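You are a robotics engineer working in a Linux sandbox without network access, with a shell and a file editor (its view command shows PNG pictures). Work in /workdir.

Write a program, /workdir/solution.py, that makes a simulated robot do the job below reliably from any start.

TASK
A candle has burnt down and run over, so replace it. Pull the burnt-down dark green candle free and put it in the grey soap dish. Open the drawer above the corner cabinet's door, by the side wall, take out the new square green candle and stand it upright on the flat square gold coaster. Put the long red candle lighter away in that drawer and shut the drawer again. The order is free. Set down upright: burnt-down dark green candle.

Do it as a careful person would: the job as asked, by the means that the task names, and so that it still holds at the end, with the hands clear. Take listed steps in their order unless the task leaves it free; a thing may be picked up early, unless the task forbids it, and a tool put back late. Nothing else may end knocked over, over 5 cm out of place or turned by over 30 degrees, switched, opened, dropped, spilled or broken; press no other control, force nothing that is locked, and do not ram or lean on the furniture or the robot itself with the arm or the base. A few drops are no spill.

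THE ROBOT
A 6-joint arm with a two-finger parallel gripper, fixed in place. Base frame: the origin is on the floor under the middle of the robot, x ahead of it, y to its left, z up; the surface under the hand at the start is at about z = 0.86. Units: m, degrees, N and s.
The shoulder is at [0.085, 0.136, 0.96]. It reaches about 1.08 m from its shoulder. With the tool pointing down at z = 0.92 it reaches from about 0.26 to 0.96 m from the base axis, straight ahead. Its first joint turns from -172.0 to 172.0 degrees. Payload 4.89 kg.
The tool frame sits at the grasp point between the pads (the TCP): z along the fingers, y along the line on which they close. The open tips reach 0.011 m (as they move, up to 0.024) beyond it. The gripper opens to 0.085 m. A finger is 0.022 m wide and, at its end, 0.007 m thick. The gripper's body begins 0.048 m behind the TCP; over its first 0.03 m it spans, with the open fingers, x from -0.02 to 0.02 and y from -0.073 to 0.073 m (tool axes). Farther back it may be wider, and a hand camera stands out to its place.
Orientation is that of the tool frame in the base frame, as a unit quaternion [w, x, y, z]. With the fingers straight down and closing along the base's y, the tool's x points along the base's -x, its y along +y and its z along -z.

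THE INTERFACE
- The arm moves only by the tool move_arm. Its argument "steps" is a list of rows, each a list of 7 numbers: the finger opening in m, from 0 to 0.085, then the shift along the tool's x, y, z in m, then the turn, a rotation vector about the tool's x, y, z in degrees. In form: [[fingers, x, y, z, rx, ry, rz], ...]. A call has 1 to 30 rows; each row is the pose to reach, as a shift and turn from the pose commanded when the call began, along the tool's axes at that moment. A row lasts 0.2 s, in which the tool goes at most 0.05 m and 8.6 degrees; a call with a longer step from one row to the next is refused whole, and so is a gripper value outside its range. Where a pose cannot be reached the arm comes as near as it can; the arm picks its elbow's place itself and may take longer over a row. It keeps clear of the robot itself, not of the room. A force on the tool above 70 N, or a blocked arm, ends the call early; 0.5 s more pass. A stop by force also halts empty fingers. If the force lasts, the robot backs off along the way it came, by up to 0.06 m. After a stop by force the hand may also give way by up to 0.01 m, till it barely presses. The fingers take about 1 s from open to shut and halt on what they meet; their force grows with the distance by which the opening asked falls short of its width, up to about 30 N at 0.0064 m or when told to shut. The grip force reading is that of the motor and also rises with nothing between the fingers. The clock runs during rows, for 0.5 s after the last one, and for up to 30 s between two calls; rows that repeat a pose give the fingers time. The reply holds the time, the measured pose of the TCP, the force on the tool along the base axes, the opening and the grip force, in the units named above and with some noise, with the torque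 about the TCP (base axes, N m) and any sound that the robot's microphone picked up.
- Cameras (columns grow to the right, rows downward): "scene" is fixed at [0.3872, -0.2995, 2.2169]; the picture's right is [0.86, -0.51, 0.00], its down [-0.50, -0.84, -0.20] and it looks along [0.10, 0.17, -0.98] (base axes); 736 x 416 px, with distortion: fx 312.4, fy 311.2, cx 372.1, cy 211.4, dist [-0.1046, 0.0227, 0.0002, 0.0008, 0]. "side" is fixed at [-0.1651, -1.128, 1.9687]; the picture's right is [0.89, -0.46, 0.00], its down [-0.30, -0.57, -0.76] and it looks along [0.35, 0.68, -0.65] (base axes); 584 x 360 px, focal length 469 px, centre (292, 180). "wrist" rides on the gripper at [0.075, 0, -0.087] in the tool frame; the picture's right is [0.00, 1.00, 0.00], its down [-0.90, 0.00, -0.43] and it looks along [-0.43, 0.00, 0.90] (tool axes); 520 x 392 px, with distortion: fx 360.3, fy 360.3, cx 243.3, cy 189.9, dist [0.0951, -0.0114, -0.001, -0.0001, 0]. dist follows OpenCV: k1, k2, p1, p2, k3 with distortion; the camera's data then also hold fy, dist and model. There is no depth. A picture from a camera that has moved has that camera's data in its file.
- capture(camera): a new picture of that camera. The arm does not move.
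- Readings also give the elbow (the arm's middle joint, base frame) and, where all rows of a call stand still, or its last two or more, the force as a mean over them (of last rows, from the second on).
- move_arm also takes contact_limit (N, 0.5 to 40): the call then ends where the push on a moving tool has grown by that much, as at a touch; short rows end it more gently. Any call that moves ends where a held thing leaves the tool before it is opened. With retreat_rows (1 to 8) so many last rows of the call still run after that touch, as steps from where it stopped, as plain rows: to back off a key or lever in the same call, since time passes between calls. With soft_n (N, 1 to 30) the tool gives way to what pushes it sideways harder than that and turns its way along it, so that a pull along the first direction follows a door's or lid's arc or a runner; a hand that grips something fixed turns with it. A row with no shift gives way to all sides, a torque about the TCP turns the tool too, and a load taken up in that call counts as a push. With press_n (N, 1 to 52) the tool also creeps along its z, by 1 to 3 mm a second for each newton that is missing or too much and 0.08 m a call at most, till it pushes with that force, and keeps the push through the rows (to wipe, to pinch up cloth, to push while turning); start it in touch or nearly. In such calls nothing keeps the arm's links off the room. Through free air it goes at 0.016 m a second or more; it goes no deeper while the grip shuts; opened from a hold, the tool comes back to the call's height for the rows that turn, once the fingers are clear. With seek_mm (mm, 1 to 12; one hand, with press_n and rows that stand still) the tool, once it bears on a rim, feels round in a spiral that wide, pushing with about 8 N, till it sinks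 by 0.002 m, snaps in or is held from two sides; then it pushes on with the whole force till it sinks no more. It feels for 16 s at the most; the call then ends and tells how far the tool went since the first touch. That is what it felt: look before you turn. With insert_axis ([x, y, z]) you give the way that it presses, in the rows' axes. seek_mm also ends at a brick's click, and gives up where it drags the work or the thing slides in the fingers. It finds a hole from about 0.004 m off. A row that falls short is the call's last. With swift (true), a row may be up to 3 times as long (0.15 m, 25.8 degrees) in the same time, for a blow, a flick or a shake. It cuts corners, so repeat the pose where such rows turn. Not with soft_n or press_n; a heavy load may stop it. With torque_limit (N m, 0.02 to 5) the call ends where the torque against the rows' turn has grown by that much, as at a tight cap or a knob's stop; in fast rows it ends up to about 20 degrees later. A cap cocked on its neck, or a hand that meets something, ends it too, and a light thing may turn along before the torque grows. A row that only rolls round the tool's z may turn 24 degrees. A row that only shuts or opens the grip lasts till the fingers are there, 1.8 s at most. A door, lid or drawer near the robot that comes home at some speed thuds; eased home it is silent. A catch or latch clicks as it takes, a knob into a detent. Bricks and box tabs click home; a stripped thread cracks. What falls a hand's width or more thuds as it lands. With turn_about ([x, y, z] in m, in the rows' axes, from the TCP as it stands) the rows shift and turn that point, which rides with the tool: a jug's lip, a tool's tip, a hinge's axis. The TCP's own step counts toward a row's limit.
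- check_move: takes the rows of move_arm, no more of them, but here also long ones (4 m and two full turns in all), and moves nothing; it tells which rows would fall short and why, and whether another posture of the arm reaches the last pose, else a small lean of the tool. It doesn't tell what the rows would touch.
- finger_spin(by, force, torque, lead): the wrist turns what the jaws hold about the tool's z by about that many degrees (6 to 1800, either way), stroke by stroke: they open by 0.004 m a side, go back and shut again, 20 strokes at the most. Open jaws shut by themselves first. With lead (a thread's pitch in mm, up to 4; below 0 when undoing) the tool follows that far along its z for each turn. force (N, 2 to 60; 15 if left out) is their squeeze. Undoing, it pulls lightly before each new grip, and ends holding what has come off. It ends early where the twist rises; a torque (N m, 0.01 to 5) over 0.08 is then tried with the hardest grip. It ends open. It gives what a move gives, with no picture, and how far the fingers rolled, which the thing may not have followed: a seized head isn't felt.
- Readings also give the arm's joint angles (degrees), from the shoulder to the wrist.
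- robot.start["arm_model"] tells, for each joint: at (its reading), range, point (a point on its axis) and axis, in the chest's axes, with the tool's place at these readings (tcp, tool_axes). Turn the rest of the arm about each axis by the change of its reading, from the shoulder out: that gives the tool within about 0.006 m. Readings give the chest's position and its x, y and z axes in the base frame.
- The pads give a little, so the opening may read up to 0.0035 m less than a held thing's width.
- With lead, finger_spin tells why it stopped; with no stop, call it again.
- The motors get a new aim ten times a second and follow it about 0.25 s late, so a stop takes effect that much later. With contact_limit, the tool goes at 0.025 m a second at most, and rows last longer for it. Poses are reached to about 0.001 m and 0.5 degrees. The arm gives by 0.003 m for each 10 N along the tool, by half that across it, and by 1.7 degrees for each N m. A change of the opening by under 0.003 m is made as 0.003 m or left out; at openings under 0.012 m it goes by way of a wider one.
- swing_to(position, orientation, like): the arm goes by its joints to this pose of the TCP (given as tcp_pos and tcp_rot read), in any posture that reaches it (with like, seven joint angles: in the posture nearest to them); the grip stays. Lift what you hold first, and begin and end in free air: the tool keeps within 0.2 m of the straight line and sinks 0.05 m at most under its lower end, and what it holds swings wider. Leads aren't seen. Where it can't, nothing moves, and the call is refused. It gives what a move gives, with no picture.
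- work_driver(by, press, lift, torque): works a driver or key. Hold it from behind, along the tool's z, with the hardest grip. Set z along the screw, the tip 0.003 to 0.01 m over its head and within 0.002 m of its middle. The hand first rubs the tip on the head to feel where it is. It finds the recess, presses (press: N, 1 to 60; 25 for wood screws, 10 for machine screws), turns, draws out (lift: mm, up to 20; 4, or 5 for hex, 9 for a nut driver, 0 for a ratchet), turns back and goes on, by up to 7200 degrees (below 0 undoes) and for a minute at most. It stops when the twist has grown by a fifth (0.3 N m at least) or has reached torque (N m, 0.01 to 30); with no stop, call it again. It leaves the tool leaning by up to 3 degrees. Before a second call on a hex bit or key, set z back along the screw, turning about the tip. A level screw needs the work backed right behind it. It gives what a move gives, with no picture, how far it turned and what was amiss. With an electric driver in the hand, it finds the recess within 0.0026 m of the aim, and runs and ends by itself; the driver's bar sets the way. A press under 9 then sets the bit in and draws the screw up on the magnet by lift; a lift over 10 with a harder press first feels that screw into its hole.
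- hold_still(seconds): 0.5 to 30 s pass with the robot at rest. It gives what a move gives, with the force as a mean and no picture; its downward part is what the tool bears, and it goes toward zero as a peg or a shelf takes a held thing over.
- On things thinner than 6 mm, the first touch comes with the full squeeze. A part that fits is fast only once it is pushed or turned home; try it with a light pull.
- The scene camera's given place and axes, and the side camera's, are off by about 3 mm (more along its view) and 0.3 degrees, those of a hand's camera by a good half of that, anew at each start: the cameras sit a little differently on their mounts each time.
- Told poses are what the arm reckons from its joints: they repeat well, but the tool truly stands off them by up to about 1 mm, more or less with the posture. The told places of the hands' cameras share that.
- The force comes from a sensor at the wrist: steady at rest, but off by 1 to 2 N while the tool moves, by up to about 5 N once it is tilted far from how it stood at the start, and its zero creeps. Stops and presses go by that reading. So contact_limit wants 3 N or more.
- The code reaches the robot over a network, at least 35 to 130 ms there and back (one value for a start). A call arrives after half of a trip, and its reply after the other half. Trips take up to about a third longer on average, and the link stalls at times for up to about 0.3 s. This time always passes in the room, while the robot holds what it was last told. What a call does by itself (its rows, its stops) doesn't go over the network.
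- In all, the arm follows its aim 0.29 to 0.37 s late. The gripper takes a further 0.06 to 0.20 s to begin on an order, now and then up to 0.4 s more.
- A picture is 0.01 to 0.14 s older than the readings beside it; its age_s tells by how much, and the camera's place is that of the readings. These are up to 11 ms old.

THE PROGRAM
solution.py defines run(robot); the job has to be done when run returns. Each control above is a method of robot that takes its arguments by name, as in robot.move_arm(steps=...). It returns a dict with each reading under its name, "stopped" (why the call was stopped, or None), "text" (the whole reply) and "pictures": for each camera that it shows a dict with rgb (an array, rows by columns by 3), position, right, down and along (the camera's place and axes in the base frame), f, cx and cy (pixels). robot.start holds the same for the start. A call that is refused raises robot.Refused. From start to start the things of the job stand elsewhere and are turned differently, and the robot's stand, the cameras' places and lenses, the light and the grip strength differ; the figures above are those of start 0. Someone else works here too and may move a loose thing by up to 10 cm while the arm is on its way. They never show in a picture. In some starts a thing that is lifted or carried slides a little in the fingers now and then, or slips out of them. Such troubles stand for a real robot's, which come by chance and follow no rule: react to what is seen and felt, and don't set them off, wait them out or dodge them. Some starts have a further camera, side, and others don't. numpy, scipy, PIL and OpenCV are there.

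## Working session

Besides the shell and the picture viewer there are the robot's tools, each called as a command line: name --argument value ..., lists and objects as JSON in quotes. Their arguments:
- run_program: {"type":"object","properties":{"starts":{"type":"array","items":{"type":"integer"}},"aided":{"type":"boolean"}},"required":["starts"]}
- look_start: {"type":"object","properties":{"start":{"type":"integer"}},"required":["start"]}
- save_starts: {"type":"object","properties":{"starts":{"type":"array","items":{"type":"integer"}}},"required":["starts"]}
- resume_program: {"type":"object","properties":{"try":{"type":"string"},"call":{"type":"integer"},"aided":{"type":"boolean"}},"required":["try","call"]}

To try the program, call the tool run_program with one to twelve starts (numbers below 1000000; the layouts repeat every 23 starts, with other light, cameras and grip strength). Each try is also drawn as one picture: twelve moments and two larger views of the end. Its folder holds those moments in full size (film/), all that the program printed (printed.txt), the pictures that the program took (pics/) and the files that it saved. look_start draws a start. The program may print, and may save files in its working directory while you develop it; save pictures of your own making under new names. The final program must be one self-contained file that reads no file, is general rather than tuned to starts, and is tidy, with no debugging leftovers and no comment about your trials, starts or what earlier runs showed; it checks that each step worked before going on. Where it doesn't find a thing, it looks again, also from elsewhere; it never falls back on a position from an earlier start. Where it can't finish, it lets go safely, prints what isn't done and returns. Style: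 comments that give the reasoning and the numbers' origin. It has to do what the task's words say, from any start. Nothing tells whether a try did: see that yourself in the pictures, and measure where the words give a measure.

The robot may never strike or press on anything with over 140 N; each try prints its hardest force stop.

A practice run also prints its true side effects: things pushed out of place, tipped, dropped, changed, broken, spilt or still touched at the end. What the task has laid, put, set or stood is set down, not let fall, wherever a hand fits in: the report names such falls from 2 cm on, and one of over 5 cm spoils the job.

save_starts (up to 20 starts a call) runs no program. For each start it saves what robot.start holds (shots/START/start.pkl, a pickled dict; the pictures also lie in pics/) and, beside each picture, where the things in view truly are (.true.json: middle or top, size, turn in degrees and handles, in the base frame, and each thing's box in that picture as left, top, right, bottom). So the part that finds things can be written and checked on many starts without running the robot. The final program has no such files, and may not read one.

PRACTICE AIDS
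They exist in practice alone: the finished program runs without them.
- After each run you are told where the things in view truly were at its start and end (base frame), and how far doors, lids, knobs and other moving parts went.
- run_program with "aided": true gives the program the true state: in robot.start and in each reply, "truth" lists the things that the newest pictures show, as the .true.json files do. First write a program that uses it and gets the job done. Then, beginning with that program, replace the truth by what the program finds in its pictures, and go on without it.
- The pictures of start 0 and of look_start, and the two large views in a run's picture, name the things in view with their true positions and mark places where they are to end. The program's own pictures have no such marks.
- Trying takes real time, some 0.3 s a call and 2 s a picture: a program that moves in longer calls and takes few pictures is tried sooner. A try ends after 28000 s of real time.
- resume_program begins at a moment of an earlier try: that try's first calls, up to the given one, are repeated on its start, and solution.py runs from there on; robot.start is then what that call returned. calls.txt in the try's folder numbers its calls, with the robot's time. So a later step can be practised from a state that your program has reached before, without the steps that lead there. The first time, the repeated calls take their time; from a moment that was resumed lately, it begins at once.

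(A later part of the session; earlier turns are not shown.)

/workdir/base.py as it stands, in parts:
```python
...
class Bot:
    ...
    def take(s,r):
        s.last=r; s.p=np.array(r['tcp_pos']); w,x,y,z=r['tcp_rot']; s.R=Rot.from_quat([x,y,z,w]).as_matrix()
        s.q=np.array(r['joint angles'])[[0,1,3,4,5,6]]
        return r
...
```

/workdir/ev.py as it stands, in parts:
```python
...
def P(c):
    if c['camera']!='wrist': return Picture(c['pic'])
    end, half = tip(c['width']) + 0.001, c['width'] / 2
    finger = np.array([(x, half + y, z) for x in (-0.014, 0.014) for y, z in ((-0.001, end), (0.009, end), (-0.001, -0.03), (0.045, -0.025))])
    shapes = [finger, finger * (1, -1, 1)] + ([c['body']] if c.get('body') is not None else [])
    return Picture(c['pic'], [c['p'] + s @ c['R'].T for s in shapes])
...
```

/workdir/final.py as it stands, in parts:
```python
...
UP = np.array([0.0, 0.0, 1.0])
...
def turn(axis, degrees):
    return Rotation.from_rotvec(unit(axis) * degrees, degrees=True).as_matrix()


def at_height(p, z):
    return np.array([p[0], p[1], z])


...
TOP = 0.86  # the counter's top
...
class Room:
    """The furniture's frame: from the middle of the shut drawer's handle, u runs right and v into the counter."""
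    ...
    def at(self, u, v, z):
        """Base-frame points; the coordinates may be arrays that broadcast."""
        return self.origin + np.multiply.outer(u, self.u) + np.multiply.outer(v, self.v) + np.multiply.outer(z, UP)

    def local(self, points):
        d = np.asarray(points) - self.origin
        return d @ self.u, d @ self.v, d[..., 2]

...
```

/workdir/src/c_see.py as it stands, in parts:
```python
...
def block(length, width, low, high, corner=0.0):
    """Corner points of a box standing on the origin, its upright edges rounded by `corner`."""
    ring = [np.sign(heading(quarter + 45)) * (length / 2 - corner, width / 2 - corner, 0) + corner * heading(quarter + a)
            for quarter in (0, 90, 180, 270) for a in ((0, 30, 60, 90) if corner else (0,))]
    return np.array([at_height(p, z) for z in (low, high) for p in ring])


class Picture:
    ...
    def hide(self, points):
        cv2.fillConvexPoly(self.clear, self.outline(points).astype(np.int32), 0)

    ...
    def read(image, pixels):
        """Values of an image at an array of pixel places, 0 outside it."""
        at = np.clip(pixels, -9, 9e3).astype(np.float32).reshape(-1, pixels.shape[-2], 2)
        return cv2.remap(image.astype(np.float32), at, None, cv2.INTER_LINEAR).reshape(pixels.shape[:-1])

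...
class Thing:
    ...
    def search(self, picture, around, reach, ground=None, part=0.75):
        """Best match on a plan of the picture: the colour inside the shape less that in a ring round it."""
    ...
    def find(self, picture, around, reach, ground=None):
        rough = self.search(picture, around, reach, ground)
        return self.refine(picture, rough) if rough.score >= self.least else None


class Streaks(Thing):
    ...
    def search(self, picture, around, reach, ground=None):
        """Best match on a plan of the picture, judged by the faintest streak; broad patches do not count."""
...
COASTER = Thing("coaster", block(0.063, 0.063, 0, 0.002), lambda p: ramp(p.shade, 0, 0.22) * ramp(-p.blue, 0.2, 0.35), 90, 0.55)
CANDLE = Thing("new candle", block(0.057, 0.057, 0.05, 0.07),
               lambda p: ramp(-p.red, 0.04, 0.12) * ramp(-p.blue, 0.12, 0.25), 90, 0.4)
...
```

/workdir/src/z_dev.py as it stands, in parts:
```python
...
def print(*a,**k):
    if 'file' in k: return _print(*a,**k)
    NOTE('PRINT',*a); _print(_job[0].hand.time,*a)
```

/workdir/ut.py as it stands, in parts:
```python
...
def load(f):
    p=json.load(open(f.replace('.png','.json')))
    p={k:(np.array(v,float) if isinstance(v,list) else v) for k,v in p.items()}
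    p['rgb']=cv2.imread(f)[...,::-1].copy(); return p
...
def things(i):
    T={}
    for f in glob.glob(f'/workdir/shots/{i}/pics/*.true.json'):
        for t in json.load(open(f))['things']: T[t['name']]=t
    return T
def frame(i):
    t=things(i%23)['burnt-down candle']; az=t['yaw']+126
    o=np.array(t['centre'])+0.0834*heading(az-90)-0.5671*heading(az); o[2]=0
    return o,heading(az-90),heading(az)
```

```bash
cd /workdir && cat src/z_dev.py; cat res.py; cat t19.py; ls runs | tail -5
```

```text
import pickle as _pk, sys as _sys
np.set_printoptions(precision=4,suppress=True,linewidth=200)
_n=[0]; _job=[None]
def NOTE(*a):
    with open('log.txt','a') as f: print(*a,file=f)
def _where():
    f=_sys._getframe(2); L=[]
    while f:
        if isinstance(f.f_locals.get('self'),Job) and f.f_code.co_name not in ('attempt','go') or f.f_code.co_name=='run': L.append(f.f_code.co_name)
        f=f.f_back
    return [l for l in L if l!='run'] or ['run']
_note=Hand.note
def _lognote(s,r):
    _note(s,r); s.time=r['time']; room=_job[0] and _job[0].room
    NOTE(' ',_where()[0],'t',r['time'],'uvz' if room else 'p',np.array(room.local(s.p)) if room else s.p,'q',s.q.round(),'F',r['wrist_force'],'w',r['gripper_width'],'g',r['gripper_force'],*[l for l in r['text'].split('\n') if l.split(':')[0] not in ('time','tcp_pos','tcp_rot','wrist_force','moment','gripper_width','gripper_force','joint angles','elbow','chest position','chest axes',"joints allow a turn about the tool's z of",'mean force')][:3] if r['time'] else '')
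Hand.note=_lognote
class _Spy:
    def __init__(s,robot): s.r=robot; s.start=robot.start; s.Refused=robot.Refused; s.move_arm=robot.move_arm
    def capture(s,camera):
        reply=s.r.capture(camera=camera); h=_job[0].hand; room=_job[0].room; _n[0]+=1; w=_where(); tag=w[-1]+'-'+w[0]
        NOTE('look',_n[0],camera,tag)
        _pk.dump(dict(pic=reply['pictures'][camera],truth=reply.get('truth'),tag=tag,camera=camera,p=h.p,R=h.R,width=h.width,time=h.time,body=h.load and h.load.body,room=room and (room.inward,room.origin,room.pulled)),open(f'cap{_n[0]:03d}_{camera}_{tag}.pkl','wb'))
        return reply
def _spy(cls,name):
    f=getattr(cls,name)
    def g(s,*a,**k):
        r=f(s,*a,**k); room=_job[0].room
        NOTE('   ',name,s.name,np.array(room.local(r.foot)),round(r.yaw-room.inward,1),round(r.score,2)); return r
    setattr(cls,name,g)
_spy(Thing,'search'); _spy(Streaks,'search'); _spy(Thing,'refine')
_init=Job.__init__
def _jinit(s,robot): _job[0]=None; _init(s,_Spy(robot)); _job[0]=s
Job.__init__=_jinit
_print=print
def print(*a,**k):
    if 'file' in k: return _print(*a,**k)
    NOTE('PRINT',*a); _print(_job[0].hand.time,*a)
# short report of runs: setbacks and contact heights
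import sys,glob,re
for d in sorted(glob.glob(f'/workdir/runs/{sys.argv[1]}_*'),key=lambda d:int(d.split('start')[1])):
    L=open(d+'/log.txt').read().split('\n'); out=[]
    for k,l in enumerate(L):
        if l.startswith('  lower') and 'stopped' in l: out.append('z'+re.search(r'uvz \[(.*?)\]',l).group(1).split()[2])
        if 'heard' in l: out.append(l.split()[0]+':'+l.split('heard: ')[1][:12])
        if 'out of reach' in l: out.append('REACH '+l.split()[0])
        if 'close_on' in l: out.append('w'+l.split(' w ')[1][:13].replace(' g ','/'))
    print(d.split('/')[-1],'pull',sum('pull_stub t' in l for l in L),*out)
exec(open('ev.py').read())
import glob,re,json,sys
out={}
for d in sorted(glob.glob('runs/03[5-8]_*'))[int(sys.argv[1])::2]:
    i=int(d.split('start')[1])%23; T=things(i)
    for f in sorted(glob.glob(d+'/cap*wrist*')):
        tag=f.split('wrist_')[1][:-4]
        if not (tag.endswith('view') or tag.endswith('leave')): continue
        c=pickle.load(open(f,'rb')); room=Room(*c['room'][:2]); room.pulled=c['room'][2]; pic=P(c)
        ray=pic.axes[2]; mid=pic.eye+ray*(TOP-pic.eye[2])/ray[2]
        dish=np.array(T['soap dish']['centre'])
        for th,g in ((DISH,lambda p:room.on_counter(p)&(np.linalg.norm((p-dish)[...,:2],axis=-1)>0.085)),(CANDLE,lambda p:room.on_counter(p)&(np.linalg.norm((p-room.at(-0.083,0.567,0))[...,:2],axis=-1)>0.06*(tag=='stand_candle-leave'))),(LIGHTER,room.on_counter)):
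            if th is LIGHTER and tag.startswith('stow'): continue
            s=th.search(pic,mid,0.3,g); out.setdefault(th.name,[]).append((round(s.score,2),np.round(room.local(s.foot)[:2],2).tolist(),d[-3:],tag))
for k,v in out.items(): print(k,sorted(v)[::-1][:7])
038_start42
038_start47
038_start52
038_start55
038_start59
```

```bash
cd /workdir && cat ev.py; cat > t20.py <<'EOF'
exec(open('ev.py').read())
import glob
seen={}
for d in sorted(glob.glob('runs/03[5-8]_*')):
    i=int(d.split('start')[1])%23
    if i in seen: continue
    f=sorted(glob.glob(d+'/cap*wrist*'))[-1]; c=pickle.load(open(f,'rb')); room=Room(*c['room'][:2]); T=things(i)
    seen[i]={k:np.round(room.local(np.array(v['centre'])),2).tolist() for k,v in T.items() if 'centre' in v}
for i in sorted(seen): print(i,{k:v[:2] for k,v in seen[i].items() if k in('soap dish','candle lighter') or 'light' in k})
print(seen[0] if 0 in seen else seen[min(seen)])
EOF
python3 t20.py
```

```text
exec(open("ut.py").read()); cv2.setNumThreads(1)
import runpy,time,sys
src=open('src/a_geom.py').read()+"\ndef tip(g): return float(np.interp(g,[0,0.03,0.045,0.06,0.075,0.085],[0.024,0.024,0.0225,0.0195,0.015,0.011]))\n"+open('src/c_see.py').read()+open('src/d_room.py').read()
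G={}; exec(src,G); globals().update({k:v for k,v in G.items() if k not in ('Arm','tool','unit','__builtins__')})
def P(c):
    if c['camera']!='wrist': return Picture(c['pic'])
    end, half = tip(c['width']) + 0.001, c['width'] / 2
    finger = np.array([(x, half + y, z) for x in (-0.014, 0.014) for y, z in ((-0.001, end), (0.009, end), (-0.001, -0.03), (0.045, -0.025))])
    shapes = [finger, finger * (1, -1, 1)] + ([c['body']] if c.get('body') is not None else [])
    return Picture(c['pic'], [c['p'] + s @ c['R'].T for s in shapes])
def err(s,t,thing,off=0,z=None):
    d=(s.foot-np.array(t['centre'])-off*heading(t['yaw'])); return np.array([d@heading(t['yaw'])*1e3,d@heading(t['yaw']+90)*1e3,wrap(s.yaw-t['yaw'],thing.period),s.score])
def rep(n,X,ids=None):
    X=np.array(X); print(f'{n:22} n={len(X)} mean',X.mean(0).round(2),'sd',X.std(0).round(2),'maxabs',abs(X[:,:3]).max(0).round(1),'minscore',X[:,3].min().round(2), '' if ids is None else [ids[k] for k in abs(X[:,:3]).argmax(0)])
0 {'soap dish': [-0.15, 0.07], 'candle lighter': [-0.61, 0.24]}
1 {'soap dish': [-0.12, 0.17], 'candle lighter': [-0.54, 0.24]}
2 {'soap dish': [-0.12, 0.08], 'candle lighter': [-0.62, 0.12], 'lighter button': [-0.61, 0.14], 'tealight holder': [-0.59, 0.46]}
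3 {'soap dish': [-0.31, 0.18], 'candle lighter': [-0.67, 0.13], 'vanity light switch': [0.28, -0.19]}
4 {'soap dish': [-0.39, 0.13], 'candle lighter': [-0.51, 0.22], 'vanity light switch': [0.28, -0.19]}
5 {'soap dish': [-0.24, 0.11], 'candle lighter': [-0.48, 0.22], 'vanity light switch': [0.28, -0.19]}
6 {'soap dish': [-0.5, 0.15], 'candle lighter': [-0.6, 0.19], 'lighter button': [-0.6, 0.21], 'lighter safety slide': [-0.6, 0.26]}
7 {'soap dish': [-0.16, 0.15], 'candle lighter': [-0.5, 0.14]}
8 {'soap dish': [-0.55, 0.07], 'candle lighter': [-0.53, 0.25]}
9 {'soap dish': [-0.51, 0.16], 'candle lighter': [-0.29, 0.2], 'lighter safety slide': [-0.35, 0.19], 'lighter button': [-0.3, 0.2]}
10 {'soap dish': [-0.29, 0.07], 'candle lighter': [-0.54, 0.23], 'vanity light switch': [0.28, -0.19]}
11 {'soap dish': [-0.48, 0.17], 'candle lighter': [-0.69, 0.17], 'lighter safety slide': [-0.63, 0.14], 'lighter button': [-0.68, 0.16], 'tealight holder': [-0.59, 0.46]}
12 {'soap dish': [-0.24, 0.12], 'candle lighter': [-0.55, 0.2]}
13 {'soap dish': [-0.08, 0.17], 'candle lighter': [-0.55, 0.12], 'vanity light switch': [0.28, -0.19]}
14 {'soap dish': [-0.22, 0.09], 'candle lighter': [-0.52, 0.17], 'vanity light switch': [0.28, -0.19]}
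15 {'soap dish': [-0.28, 0.14], 'candle lighter': [-0.57, 0.15], 'vanity light switch': [0.28, -0.19]}
16 {'soap dish': [-0.48, 0.05], 'candle lighter': [-0.59, 0.21], 'lighter button': [-0.61, 0.21], 'lighter safety slide': [-0.66, 0.22], 'tealight holder': [-0.59, 0.47]}
17 {'soap dish': [-0.12, 0.07], 'candle lighter': [-0.62, 0.25]}
18 {'soap dish': [-0.37, 0.17], 'candle lighter': [-0.66, 0.14]}
19 {'soap dish': [-0.42, 0.1], 'candle lighter': [-0.68, 0.16]}
20 {'soap dish': [-0.13, 0.09], 'candle lighter': [-0.65, 0.21]}
21 {'soap dish': [-0.11, 0.17], 'candle lighter': [-0.66, 0.18]}
22 {'soap dish': [-0.55, 0.15], 'candle lighter': [-0.43, 0.09], 'lighter safety slide': [-0.42, 0.16]}
{'burnt-down candle': [-0.08, 0.57, 0.89], 'soap dish': [-0.15, 0.07, 0.87], 'corner cabinet drawer': [0.0, 0.31, 0.74], 'candle coaster': [-0.08, 0.57, 0.86], 'candle lighter': [-0.61, 0.24, 0.87], 'small dish': [-0.16, 0.32, 0.88], 'plastic scraper': [-0.32, 0.31, 0.87], 'bath oil cap': [-0.16, 0.45, 0.98], 'soap pump': [-0.23, 0.46, 1.0], 'bath oil bottle': [-0.16, 0.45, 0.92], 'mouthwash cap': [-0.28, 0.48, 0.97], 'hand soap bottle': [-0.23, 0.46, 0.92], 'hair dryer': [0.09, 0.38, 0.88], 'mouthwash bottle': [-0.28, 0.48, 0.92]}
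```

```bash
cd /workdir && ls runs/038_start59 | head -50; cat > t21.py <<'EOF'
exec(open('ev.py').read())
import glob
from PIL import Image
d='runs/038_start59'
fs=[f for f in sorted(glob.glob(d+'/cap*wrist*')) if 'discard_stub-view' in f or 'discard_stub-look_again' in f or 'stand_candle-leave' in f or 'discard_stub-leave' in f]
print(fs)
ims=[pickle.load(open(f,'rb'))['pic']['rgb'] for f in fs]
ims=[ims[1],ims[3],ims[-2],ims[-1]]
Image.fromarray(np.vstack([np.hstack(ims[:2]),np.hstack(ims[2:])]).astype(np.uint8)).save('v/m.png')
EOF
python3 t21.py
```

```text
calls.txt
cap001_scene_survey-survey.pkl
cap002_wrist_survey-survey.pkl
cap003_wrist_stow_lighter-view.pkl
cap004_scene_stow_lighter-hints.pkl
cap005_wrist_stow_lighter-view.pkl
cap006_wrist_stow_lighter-look_again.pkl
cap007_wrist_stow_lighter-look_again.pkl
cap008_wrist_stow_lighter-reach_for.pkl
cap009_wrist_stow_lighter-reach_for.pkl
cap010_wrist_stow_lighter-leave.pkl
cap011_scene_discard_stub-hints.pkl
cap012_wrist_discard_stub-view.pkl
cap013_scene_discard_stub-hints.pkl
cap014_wrist_discard_stub-view.pkl
cap015_wrist_discard_stub-look_again.pkl
cap016_wrist_discard_stub-look_again.pkl
cap017_wrist_discard_stub-reach_for.pkl
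cap018_wrist_discard_stub-reach_for.pkl
cap019_wrist_discard_stub-view.pkl
cap020_wrist_discard_stub-look_again.pkl
cap021_wrist_discard_stub-look_again.pkl
cap022_wrist_discard_stub-reach_for.pkl
cap023_wrist_discard_stub-reach_for.pkl
cap024_wrist_discard_stub-look_again.pkl
cap025_wrist_discard_stub-lower.pkl
cap026_wrist_discard_stub-lower.pkl
cap027_wrist_discard_stub-leave.pkl
cap028_wrist_stand_candle-view.pkl
cap029_wrist_stand_candle-look_again.pkl
cap030_wrist_stand_candle-view.pkl
cap031_wrist_stand_candle-look_again.pkl
cap032_wrist_stand_candle-look_again.pkl
cap033_wrist_stand_candle-reach_for.pkl
cap034_wrist_stand_candle-reach_for.pkl
cap035_wrist_stand_candle-leave.pkl
film
film.png
log.txt
pics
printed.txt
solution.py
['runs/038_start59/cap012_wrist_discard_stub-view.pkl', 'runs/038_start59/cap014_wrist_discard_stub-view.pkl', 'runs/038_start59/cap015_wrist_discard_stub-look_again.pkl', 'runs/038_start59/cap016_wrist_discard_stub-look_again.pkl', 'runs/038_start59/cap019_wrist_discard_stub-view.pkl', 'runs/038_start59/cap020_wrist_discard_stub-look_again.pkl', 'runs/038_start59/cap021_wrist_discard_stub-look_again.pkl', 'runs/038_start59/cap024_wrist_discard_stub-look_again.pkl', 'runs/038_start59/cap027_wrist_discard_stub-leave.pkl', 'runs/038_start59/cap035_wrist_stand_candle-leave.pkl']
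```

View /workdir/v/m.png

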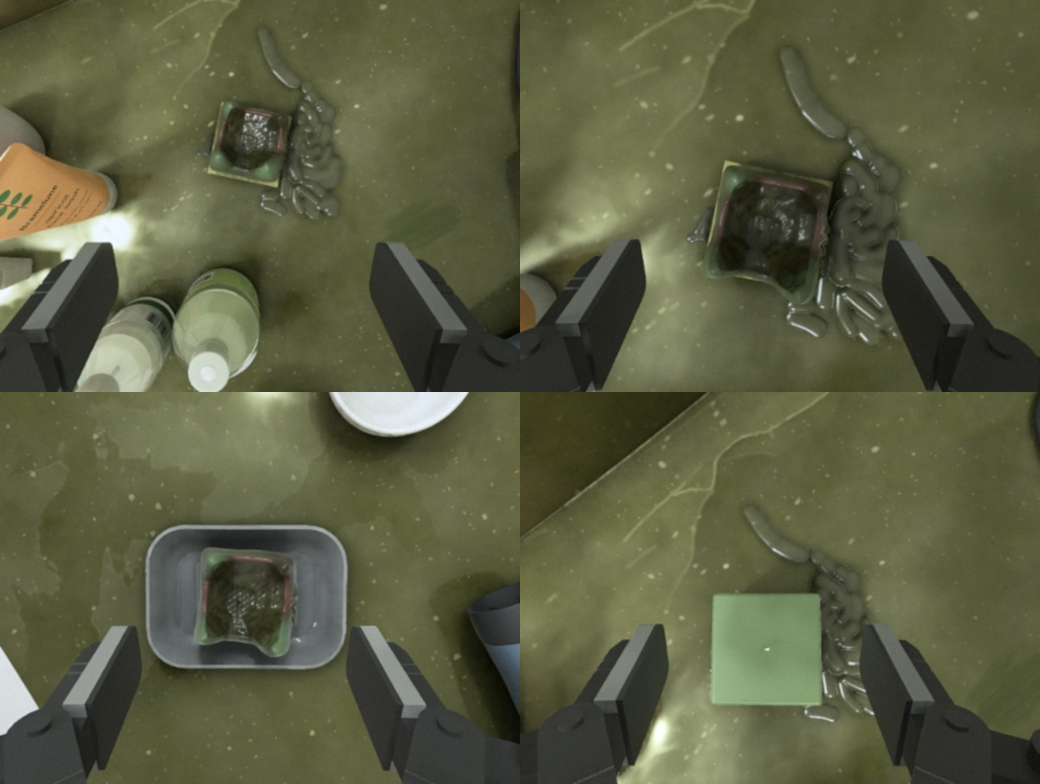

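```bash
cd /workdir && cat > t22.py <<'EOF'
exec(open('ev.py').read())
import glob
out=[]
for d in sorted(glob.glob('runs/03[5-8]_*')):
    for f in sorted(glob.glob(d+'/cap*wrist_stand_candle-leave*')):
        c=pickle.load(open(f,'rb')); room=Room(*c['room'][:2]); pic=P(c)
        foot=room.at(-0.083,0.567,TOP+0.002)
        now=CANDLE.find(pic,foot,0.05)
        pic.hide(now.foot+block(0.06,0.06,0,0.07)@turn(UP,now.yaw).T)
        s=COASTER.search(pic,at_height(foot,TOP),0.13,room.on_counter)
        out.append((round(s.score,2),np.round(room.local(s.foot)[:2],2).tolist(),d[5:]))
print(sorted(out)[::-1][:10])
EOF
python3 t22.py; grep -h "search coaster" runs/03[5-8]_*/log.txt | awk '{print $NF}' | sort -n | head -5; for n in "soap dish" "burnt-down candle" "new candle" lighter; do echo $n; grep -h -B1 "refine $n" runs/03[5-8]_*/log.txt | grep refine | awk '{print $NF}' | sort -n | head -4 | tr '\n' ' '; echo; done
```

```text
[(0.47, [-0.14, 0.54], '036_start242'), (0.47, [-0.16, 0.52], '037_start477'), (0.46, [-0.16, 0.52], '036_start244'), (0.45, [-0.15, 0.53], '038_start47'), (0.45, [-0.16, 0.53], '038_start40'), (0.44, [-0.17, 0.53], '038_start28'), (0.44, [-0.17, 0.53], '036_start248'), (0.44, [-0.17, 0.53], '036_start232'), (0.43, [-0.16, 0.62], '038_start25'), (0.43, [-0.16, 0.53], '036_start251')]
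0.81
0.82
0.82
0.83
0.84
soap dish
0.6 0.66 0.73 0.74 
burnt-down candle
0.83 0.87 0.87 0.88 
new candle
0.63 0.65 0.65 0.66 
lighter
0.67 0.67 0.67 0.68 
```

```bash
cd /workdir && cp -r src old/src_038 && cat > src/a_geom.py <<'EOF'
"""Replaces a burnt-down candle: the old one into the soap dish, the new one from the drawer onto its coaster, and the
lighter into the drawer.

The counter's edge, the side wall and the drawer's handle give a frame for the furniture. Each loose thing is found by
its colour and shape, roughly in the scene camera and then exactly in the wrist camera, and is watched while the hand
comes down. Things are set down by touch, and a picture checks each result. A step that fails is tried afresh.
Units are m, degrees and N; a pose is the TCP's place p and the tool's axes R, both in the base frame.
"""

import contextlib
import itertools

import cv2
import numpy as np
from scipy import ndimage, optimize, stats
from scipy.spatial.transform import Rotation

UP = np.array([0.0, 0.0, 1.0])


class Trouble(Exception):
    """A step did not work out; the message says why."""


# ---------------------------------------------------------------- Geometry

def unit(v):
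    v = np.asarray(v, float)
    return v / np.linalg.norm(v)


def heading(degrees):
    """The level unit vector at this azimuth."""
    a = np.radians(degrees)
    return np.array([np.cos(a), np.sin(a), 0.0])


def azimuth(v):
    return float(np.degrees(np.arctan2(v[1], v[0])))


def wrap(degrees, period=360.0):
    return (degrees + period / 2) % period - period / 2


def turn(axis, degrees):
    return Rotation.from_rotvec(unit(axis) * degrees, degrees=True).as_matrix()


def at_height(p, z):
    return np.array([p[0], p[1], z])


def tool(toward, lean=0.0, roll=0.0):
    """Tool axes with the fingers leaning from straight down toward an azimuth.

    At roll 0 the jaws close level and the camera trails on the low side; at 180 it rides on top.
    """
    down = np.diag([-1.0, 1.0, -1.0])
    return turn(UP, toward) @ turn((0, 1, 0), -lean) @ down @ turn(UP, roll)


class Arm:
    """Closed-form kinematics of the arm in its elbow-up posture, sized from the robot's own model.

    The job runs close to the limits of reach and of the last joint, so grasps are weighed by the hundred before one
    is taken; that is too many to put to check_move.
    """

    def __init__(self, start):
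        model = start["arm_model"]
        # Seven angles are told for six joints: one has no axis.
        real = [i for i, a in enumerate(model["axis"]) if np.linalg.norm(a) > 0.5]
        point, axis = np.array(model["point"])[real], np.array(model["axis"])[real]
        self.real, self.limits = real, np.array(model["range"])[real]
        self.foot = np.array(start["chest position"]) + point[0]
        side = unit(axis[1])
        flat = point - np.outer(point @ side, side)
        self.upper, self.fore = np.linalg.norm(flat[2] - flat[1]), np.linalg.norm(flat[3] - flat[2])
        self.offset = (point[5] - point[0]) @ side
        self.wrist = np.linalg.norm(flat[5] - flat[3] - ((flat[5] - flat[3]) @ axis[5]) * axis[5])
        self.hand = abs((np.array(model["tcp"]) - point[4]) @ axis[5])

    def pose(self, q):
        """The tool's pose at these joint angles."""
        out, side = heading(q[0]), heading(q[0] + 90)
        a, b, c, d = np.radians([q[1], q[1] + q[2], q[3] - q[1] - q[2], q[4]])
        link = np.cos(c) * out + np.sin(c) * UP
        z = np.cos(d) * side + np.sin(d) * np.cross(side, link)
        x = turn(z, q[5]) @ -link
        p = (self.foot + (self.upper * np.sin(a) + self.fore * np.sin(b)) * out + self.offset * side
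             + (self.upper * np.cos(a) + self.fore * np.cos(b)) * UP + self.wrist * link + self.hand * z)
        return p, np.column_stack([x, np.cross(z, x), z])

    def joints(self, p, R):
        """Joint angles of a tool pose, whatever their limits; None where the arm is too short."""
        z = R[:, 2]
        w = p - self.hand * z - self.foot
        radius = np.hypot(w[0], w[1])
        if radius <= self.offset:
            return None
        base = azimuth(w) - np.degrees(np.arcsin(self.offset / radius))
        out, side = heading(base), heading(base + 90)
        link = unit(np.cross(z, side))
        w = w - self.wrist * link
        r, h = w @ out, w[2]
        bend = (r * r + h * h - self.upper ** 2 - self.fore ** 2) / (2 * self.upper * self.fore)
        if abs(bend) > 1:
            return None
        elbow = np.arccos(bend)
        lift = np.arctan2(r, h) - np.arctan2(self.fore * np.sin(elbow), self.upper + self.fore * bend)
        pitch = lift + elbow + np.arctan2(link[2], link @ out)
        roll = np.arctan2(z @ np.cross(R[:, 0], link), -link @ R[:, 0])
        return np.r_[base, np.degrees([lift, elbow, pitch, np.arccos(z @ side), roll])]

    def solve(self, p, R, elbow=10.0):
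        """Joint angles a degree inside the limits and with the elbow still bent by `elbow`, else None.

        The more freely a pose is chosen, the more bend is asked of it, so that the moves round it stay in reach.
        """
        q = self.joints(p, R)
        if q is None or q[2] < elbow or np.any(q < self.limits[:, 0] + 1) or np.any(q > self.limits[:, 1] - 1):
            return None
        # The robot's own mast: turned left, the upper arm cannot lean back far. From check_move, plus 3 degrees.
        if q[0] < -120 or q[1] < np.interp(q[0], [10, 35, 50, 90, 110], [-42, -17, -11, -5, 3]):
            return None
        return q

    def reach(self, p, R):
        """Joint angles of a pose that the arm has to take."""
        q = self.solve(p, R, elbow=4)
        if q is None:
            raise Trouble("a place is out of reach")
        return q

    def ease(self, p, R, wrist):
        """The pose with R leaned and turned as little as the reach needs, the last joint staying near `wrist`."""
        across = np.cross(heading(azimuth(p - self.foot)), UP)
        changes = itertools.product(range(-40, 51, 2), range(-30, 31, 2))
        for lean, swing in sorted(changes, key=lambda change: np.abs(change).sum()):
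            eased = turn(across, lean) @ turn(UP, swing) @ R
            q = self.solve(p, eased, elbow=8)
            if q is not None and abs(q[5] - wrist) < 200:  # more means that it has wrapped round to its other stop
                return p, eased
        raise Trouble("a place is out of reach")
EOF
cat > src/c_see.py <<'EOF'


# ---------------------------------------------------------------- Finding things in pictures

def ramp(x, low, high):
    """A soft threshold: 0 up to `low`, 1 from `high` on."""
    return np.clip((x - low) / (high - low), 0, 1)


def block(length, width, low, high, corner=0.0):
    """Corner points of a box standing on the origin, its upright edges rounded by `corner`."""
    inner = (length / 2 - corner, width / 2 - corner, 0)
    ring = [np.sign(heading(quarter + 45)) * inner + corner * heading(quarter + a)
            for quarter in (0, 90, 180, 270) for a in ((0, 30, 60, 90) if corner else (0,))]
    return np.array([at_height(p, z) for z in (low, high) for p in ring])


def plan_round(centre, half, cell):
    """Points of a level square, columns along x and rows along y. A picture read at them is a view from above."""
    steps = np.arange(-round(half / cell), round(half / cell) + 1) * cell
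    return centre + steps[None, :, None] * heading(0) + steps[:, None, None] * heading(90)


class Picture:
    """A camera's picture with its geometry, in logarithmic colour ratios, which exposure leaves alone."""

    def __init__(self, shot, hidden=()):
        self.eye = np.array(shot["position"], float)
        self.axes = np.array([shot["right"], shot["down"], shot["along"]], float)
        self.focal = np.array([shot["f"], shot.get("fy", shot["f"])])
        self.middle = np.array([shot["cx"], shot["cy"]])
        self.dist = np.array(shot.get("dist", np.zeros(5)), float)
        rgb = cv2.GaussianBlur(np.asarray(shot["rgb"], np.float32), (0, 0), 0.7) + 2  # tames the grain in the dark
        self.light = np.log(rgb.mean(2))
        self.red, self.blue = np.log(rgb[..., 0] / rgb[..., 1]), np.log(rgb[..., 2] / rgb[..., 1])
        # Counter, walls, floor and drawer all have as much red as green, so the median is the colour cast.
        self.red -= np.median(self.red)
        self.clear = np.ones(self.light.shape, np.float32)
        for points in hidden:
            self.hide(points)
        # The counter is olive stone: short of blue, with red and green alike.
        self.olive = ramp(-self.blue, 0.28, 0.42) * ramp(-abs(self.red), -0.12, -0.07)
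        # Lightness against the counter nearby, since its sheen varies over the picture.
        weight = cv2.GaussianBlur(self.olive * self.clear, (0, 0), 40)
        total = cv2.GaussianBlur(self.light * self.olive * self.clear, (0, 0), 40)
        self.shade = self.light - (total + 1e-3 * np.median(self.light)) / (weight + 1e-3)

    def pixels(self, points):
        """Where points of the base frame show, by OpenCV's lens model."""
        d = (np.asarray(points) - self.eye) @ self.axes.T
        x, y = np.moveaxis(d[..., :2] / np.maximum(d[..., 2:], 1e-3), -1, 0)
        k1, k2, p1, p2, k3 = self.dist
        r2 = np.minimum(x * x + y * y, 2.5)  # the polynomial folds back far outside the picture
        radial = 1 + r2 * (k1 + r2 * (k2 + r2 * k3))
        return self.middle + self.focal * np.stack([x * radial + 2 * p1 * x * y + p2 * (r2 + 2 * x * x),
                                                    y * radial + 2 * p2 * x * y + p1 * (r2 + 2 * y * y)], -1)

    def outline(self, points):
        return cv2.convexHull(np.clip(self.pixels(points), -5e3, 5e3).astype(np.float32))[:, 0]

    def hide(self, points):
        """Marks what lies behind a convex body as not seen."""
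        cv2.fillConvexPoly(self.clear, self.outline(points).astype(np.int32), 0)

    @staticmethod
    def read(image, pixels):
        """Values of an image at an array of pixel places, 0 outside it."""
        at = np.clip(pixels, -9, 9e3).astype(np.float32).reshape(-1, pixels.shape[-2], 2)
        return cv2.remap(image.astype(np.float32), at, None, cv2.INTER_LINEAR).reshape(pixels.shape[:-1])

    def sample(self, image, points):
        return self.read(image, self.pixels(points))

    def shows(self, points):
        return self.sample(self.clear, points) > 0.99


class Sighting:
    """Where a thing stands: the middle of its foot, its azimuth and how well it matched, from 0 to 1."""

    def __init__(self, foot, yaw, score):
        self.foot, self.yaw, self.score = foot, yaw, score


class Thing:
    """A convex shape of known size in a known colour.

    `period` is the turn after which it looks the same, and `least` the score from which a match counts.
    """

    def __init__(self, name, points, colour, period, least):
        self.name, self.points, self.colour, self.period, self.least = name, points, colour, period, least

    def placed(self, foot, yaw):
        return foot + self.points @ turn(UP, yaw).T

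    def search(self, picture, around, reach, ground=None, part=0.75):
        """Best match in a view from above: the colour inside the shape less that in a ring round it.

        `ground` tells which points may be searched. With less than `part` of it in view, a match counts for less.
        """
        cell, ring = max(0.003, reach / 130), 0.012
        size = np.linalg.norm(self.points[:, :2], axis=1).max() + ring
        plan = plan_round(around + UP * self.points[:, 2].max(), reach + size, cell)
        allowed = np.ones(plan.shape[:2], np.float32) if ground is None else ground(plan).astype(np.float32)
        seen = picture.sample(picture.clear, plan) * allowed
        colour = picture.sample(self.colour(picture), plan) * seen
        near = allowed * (np.linalg.norm((plan - around)[..., :2], axis=2) <= reach)
        n, best = int(size / cell) + 1, Sighting(around, 0.0, 0.0)
        disc = cv2.getStructuringElement(cv2.MORPH_ELLIPSE, (2 * round(ring / cell) + 1,) * 2)
        for yaw in range(0, self.period, 6):
            inner = np.zeros((2 * n + 1, 2 * n + 1), np.float32)
            corners = np.round((self.placed(0, yaw)[:, :2] / cell + n) * 16).astype(np.int32)
            cv2.fillConvexPoly(inner, cv2.convexHull(corners), 1, shift=4)
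            outer = cv2.dilate(inner, disc) - inner
            (inside, seen_inside), (outside, seen_outside) = (
                [cv2.filter2D(image, -1, mask / mask.sum()) for image in (colour, seen)] for mask in (inner, outer))
            score = (inside / np.maximum(seen_inside, part) - (outside + 1e-3) / (seen_outside + 1e-3)) * near
            i = np.unravel_index(score.argmax(), score.shape)
            if score[i] > best.score:
                best = Sighting(at_height(plan[i], around[2]), float(yaw), float(score[i]))
        return best

    def contrast(self, picture, colour, points):
        """Mean step of the colour across the outline that these corner points have in the picture."""
        hull = picture.outline(points)
        side = np.roll(hull, -1, 0) - hull
        length = np.linalg.norm(side, axis=1) + 1e-6
        along = (np.arange(120) + 0.5) / 120 * length.sum()
        k = np.minimum(np.searchsorted(np.cumsum(length), along), len(hull) - 1)
        tangent = side[k] / length[k, None]
        on = hull[k] + tangent * (along - (np.cumsum(length) - length)[k])[:, None]
        across = on + np.array([-1, -2.5, 1, 2.5])[:, None, None] * (tangent[:, ::-1] * (1, -1))
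        value, seen = picture.read(colour, across), picture.read(picture.clear, across).min(0)
        return float(((value[0] + value[1] - value[2] - value[3]) / 2 * seen).mean())

    def refine(self, picture, rough):
        """Moves and turns the shape till it lies on what the picture shows, from two cells round the rough match."""
        colour = self.colour(picture)

        def moved(x):  # x: shift in mm and turn in degrees
            return rough.foot + (x[0] / 1e3, x[1] / 1e3, 0), rough.yaw + x[2]

        def misfit(x):
            return -self.contrast(picture, colour, self.placed(*moved(x)))

        nearby = np.array(list(itertools.product(range(-6, 7, 2), range(-6, 7, 2), (-4, 0, 4))), float)
        x = min(nearby, key=misfit)
        options = dict(initial_simplex=np.vstack([x, x + 1.5 * np.eye(3)]), xatol=0.1, fatol=1e-3)
        x = optimize.minimize(misfit, x, method="Nelder-Mead", options=options).x
        return Sighting(*moved(x), rough.score)

    def find(self, picture, around, reach):
        rough = self.search(picture, around, reach)
        return self.refine(picture, rough) if rough.score >= self.least else None


class Streaks(Thing):
    """A thing known by streaks of colour on it; its points are the streaks' ends, in pairs."""

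    def search(self, picture, around, reach, ground=None):
        """Best match in a view from above, judged by the faintest streak. Patches over 0.014 m wide do not count."""
        cell, best = 0.002, Sighting(around, 0.0, 0.0)
        plan = plan_round(around + UP * self.points[:, 2].mean(), reach + 0.03, cell)
        colour = picture.sample(self.colour(picture) * picture.clear, plan)
        broad = cv2.morphologyEx(colour, cv2.MORPH_OPEN, np.ones((7, 7)))
        thin = cv2.dilate(np.maximum(colour - cv2.dilate(broad, np.ones((11, 11))), 0), np.ones((3, 3)))
        near = (np.linalg.norm((plan - around)[..., :2], axis=2) <= reach) * (1 if ground is None else ground(plan))
        for yaw in range(0, self.period, 6):
            ends = self.placed(0, yaw)[:, :2] / cell
            streaks = np.round(np.linspace(ends[::2], ends[1::2], 4, axis=1)).astype(int)
            score = near * np.min([sum(np.roll(thin, -at, (1, 0)) for at in streak) / 4 for streak in streaks], 0)
            i = np.unravel_index(score.argmax(), score.shape)
            if score[i] > best.score:
                best = Sighting(at_height(plan[i], around[2]), float(yaw), float(score[i]))
        return best

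    def contrast(self, picture, colour, points):
        along = np.linspace(points[::2], points[1::2], 9)
        spread = along + 0.0015 * np.array([heading(a) for a in (0, 90, 180, 270)])[:, None, None]
        return float((picture.sample(colour, spread) * picture.sample(picture.clear, spread)).mean())


# Shapes and colours are read off wrist pictures: each ramp runs from what lies round the thing to the thing itself.
# Each `least` lies 0.1 or more under what the thing scores in a clear wrist picture.

# The lighter's red body, without its nozzle. The bound on blue shuts out orange.
LIGHTER = Thing("lighter", block(0.116, 0.028, 0.006, 0.017, 0.004),
                lambda p: ramp(p.red, 0.08, 0.26) * ramp(p.blue, -0.5, -0.35), period=180, least=0.3)
# The dish's rim and foot. It is grey, and not as bright as the white things about.
DISH = Thing("soap dish", np.vstack([block(0.123, 0.088, 0.02, 0.024, 0.022), block(0.105, 0.07, 0, 0.001, 0.018)]),
             lambda p: ramp(p.blue, -0.4, -0.22) * ramp(-abs(p.red), -0.14, -0.08) * ramp(-p.shade, -1.0, -0.8),
             period=180, least=0.5)
# Dark wax hardly shows against the stone, but three of the four rims have a reddish streak, which also gives the turn.
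STUB = Streaks("burnt-down candle",
               np.array([[-8, 23, 26], [12, 23, 26], [-23, -8, 28], [-22, 10, 30], [24, -6, 26], [22, 14, 30]]) / 1e3,
               lambda p: ramp(p.red, 0.0, 0.2), period=360, least=0.6)
# Its body: the two corners on the side without a streak have stayed tall.
STUB_CORNERS = np.array([(side * x, y, z) for side in (-1, 1)
                         for x, y, z in ((31, 31, 0), (27, 26, 34), (31, -31, 0), (26, -25, 64))]) / 1e3
# Gold is the stone's hue, only brighter. The stone's own sheen scores up to 0.47, the coaster over 0.8.
COASTER = Thing("coaster", block(0.063, 0.063, 0, 0.002),
                lambda p: ramp(p.shade, 0, 0.22) * ramp(-p.blue, 0.2, 0.35), period=90, least=0.62)
# The new candle's upper part, which is lit evenly.
CANDLE = Thing("new candle", block(0.057, 0.057, 0.05, 0.07),
               lambda p: ramp(-p.red, 0.04, 0.12) * ramp(-p.blue, 0.12, 0.25), period=90, least=0.4)


def wick_on_top(picture, candle):
    """Whether the new candle is upright: its wick stands out by 0.24 or more, the grain of smooth wax by 0.07."""
    light = picture.sample(picture.light, plan_round(candle.foot + 0.072 * UP, 0.007, 0.0005))
    return abs(light - ndimage.median_filter(light, 11)).max() > 0.13
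EOF
grep -n "grid(\|\.find(" src/*.py | grep -v aided; cat mock2.py | head -60
```

```text
src/d_room.py:59:    plan = grid(UP * TOP, 1.4, 0.006)
src/e_job.py:338:            stub = STUB.find(picture, at_height(dish.foot, IN_DISH), 0.05)
src/e_job.py:395:            now = CANDLE.find(picture, foot, 0.05)
src/x1.py:6:    s=STUB.find(h.look(),at_height(h.p,TOP),0.06); f=heading(s.yaw+90)
src/x2.py:6:    s=STUB.find(h.look(),at_height(h.p,TOP),0.03); f=heading(s.yaw+90)
# kinematic stand-in with ideal sight: checks reach and clearances of whole runs
import sys,pickle,os,traceback
exec(open('/workdir/ut.py').read()); cv2.setNumThreads(1)
G={}; exec(open('/workdir/final.py').read(),G); globals().update({k:v for k,v in G.items() if k not in ('__builtins__','run')})
CYL={'spray':(-0.69,0.54,0.06,1.13),'jar':(-0.48,0.457,0.04,0.93),'mouth':(-0.285,0.477,0.022,0.98),'soap':(-0.233,0.46,0.035,1.015),'oil':(-0.165,0.452,0.032,0.982),'sdish':(-0.16,0.317,0.043,0.89),'tube':(-0.227,0.585,0.035,1.01),'brush':(-0.256,0.636,0.04,1.06),'dryer':(0.1,0.37,0.07,0.935)}
class Sim:
    class Refused(Exception): pass
    def __init__(s,i,rng):
        s.start=pickle.load(open(f'/workdir/shots/{i}/start.pkl','rb')); s.r=dict(s.start); s.arm=Arm(s.start)
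        o,u,v=frame(i); s.room=R=Room(azimuth(v),o); T=things(i); s.held=None; s.worst={}; s.log=[]
        d,l=T['soap dish'],T['candle lighter']
        def jig(): return heading(rng.uniform(0,360))*rng.uniform(0,0.1)*JIG
        def keep(p): u,v,z=R.local(p); return R.at(u,np.clip(v,0.06,0.26),TOP)
        s.cu,s.cv=rng.uniform(0.03,0.175),rng.uniform(0.125,0.22)
        s.T={DISH:[keep(d['centre']+jig()),d['yaw']],LIGHTER:[keep(np.array(l['centre'])-0.053*heading(l['yaw'])+jig()),l['yaw']],STUB:[R.at(-0.083,0.567,TOP),R.inward-126],COASTER:[R.at(-0.084,0.568,TOP),R.inward-36],CANDLE:[R.at(s.cu,s.cv-0.4,FLOOR),rng.uniform(0,90)]}
        w,x,y,z=s.start['tcp_rot']; s.p=np.array(s.start['tcp_pos']); s.R=Rotation.from_quat([x,y,z,w]).as_matrix(); s.w=0.085; s.q=s.arm.joints(s.p,s.R)
    def check(s):
        B=hand_balls(s.p,s.R,s.w); q=s.q; a=s.arm; out,side=heading(q[0]),heading(q[0]+90)
        e=a.foot+a.upper*(np.sin(np.radians(q[1]))*out+np.cos(np.radians(q[1]))*UP); w1=e+a.fore*(np.sin(np.radians(q[1]+q[2]))*out+np.cos(np.radians(q[1]+q[2]))*UP); w3=s.p-a.hand*s.R[:,2]
        links=[(*x,0.045) for A,C in ((e,w1),(w1,w1+a.offset*side),(w1+a.offset*side,w3),(w3,w3-0.05*s.R[:,2])) for x in np.linspace(A,C,8)]
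        parts={'hand':B,'arm':np.array(links)}
        if s.job.hand.load: parts['load']=np.column_stack([s.p+s.job.hand.load.body@s.R.T,0*s.job.hand.load.body[:,0]])
        f=sys._getframe(); step='?'
        while f:
            if f.f_code.co_name in ('survey','move_drawer','stow_lighter','discard_stub','stand_candle','park'): step=f.f_code.co_name
            f=f.f_back
        for n,B in parts.items():
            u,v,z=s.room.local(B[:,:3]); G_={}
            for c,(cu,cv,r,top) in CYL.items():
                dr=np.hypot(u-cu,v-cv)-r; dz=z-top; G_[c]=(np.hypot(np.maximum(dr,0),np.maximum(dz,0))+np.minimum(np.maximum(dr,dz),0)-B[:,3]).min()
            G_['wall']=(WALL-u-B[:,3]).min(); G_['back']=(BACK+0.02-v-B[:,3]).min()
            s.room.pulled=-s.room.local(s.p)[1] if s.held=='bar' else s.job.room.pulled if s.job.room else 0
            if n=='arm' or (step!='move_drawer' and z.min()<TOP-0.004): G_['furn']=s.room.clearance(B)
            for c,g in G_.items():
                if g<s.worst.get((n,c),(1,))[0]: s.worst[n,c]=(round(g,3),step,np.round(s.room.local(s.p),3).tolist())
    def move_arm(s,steps,**k):
        p0,R0=s.p,s.R; assert len(steps)<=30; stop=None; job=s.job
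        for r in steps:
            p=p0+R0@r[1:4]; R=R0@Rotation.from_rotvec(r[4:],degrees=True).as_matrix()
            assert np.linalg.norm(p-s.p)<0.05 and np.degrees(Rotation.from_matrix(s.R.T@R).magnitude())<8.6,(p,s.p)
            q=s.arm.solve(p,R,2)
            if q is None: s.log.append(f'UNREACH {np.round(s.room.local(p),3)} {s.arm.joints(p,R) is not None and s.arm.joints(p,R).round()}'); q=s.q
            if np.abs(q-s.q).max()>40: s.log.append(f'JUMP {s.q.round()} {q.round()}')
            s.p,s.R,s.q=p,R,q
            if r[0]: 
                if s.held in s.T: s.T[s.held]=[at_height(s.p+s.R@s.off,TOP if s.room.on_counter(s.p) else FLOOR),azimuth(s.R@s.dir)]
                s.w,s.held=r[0],None
            elif s.held is None:
                s.held=min((LIGHTER,STUB,CANDLE),key=lambda t:np.linalg.norm(s.T[t][0]-s.p))
                if np.linalg.norm(s.T[s.held][0]-s.p)>0.07: s.held='bar'; s.w=0.011
                else: s.w={LIGHTER:0.028}.get(s.held,0.061); s.off=s.R.T@(s.T[s.held][0]-s.p); s.dir=s.R.T@heading(s.T[s.held][1]); s.log.append(f'{s.held.name[:4]} lean {np.degrees(np.arccos(-s.R[2,2])):.0f}') if s.held is not LIGHTER else 0
            s.check()
            if 'contact_limit' in k and s.held:
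                if s.held=='bar': stop='touch' if s.room.local(s.p)[1]>0 else None
                elif (s.p+s.R@s.off)[2]<({STUB:IN_DISH,CANDLE:ON_COASTER}.get(s.held,FLOOR)): stop='touch'
                if stop: break
        x,y,z,w=Rotation.from_matrix(s.R).as_quat(); q=s.q
        s.r.update(tcp_pos=list(s.p),tcp_rot=[w,x,y,z],gripper_width=s.w,stopped=stop,time=s.r['time']+0.2*len(steps)+0.5); s.r['joint angles']=[q[0],q[1],0,*q[2:]]
        return dict(s.r)
    def capture(s,camera): return dict(pictures={camera:s.start['pictures']['wrist']})
```

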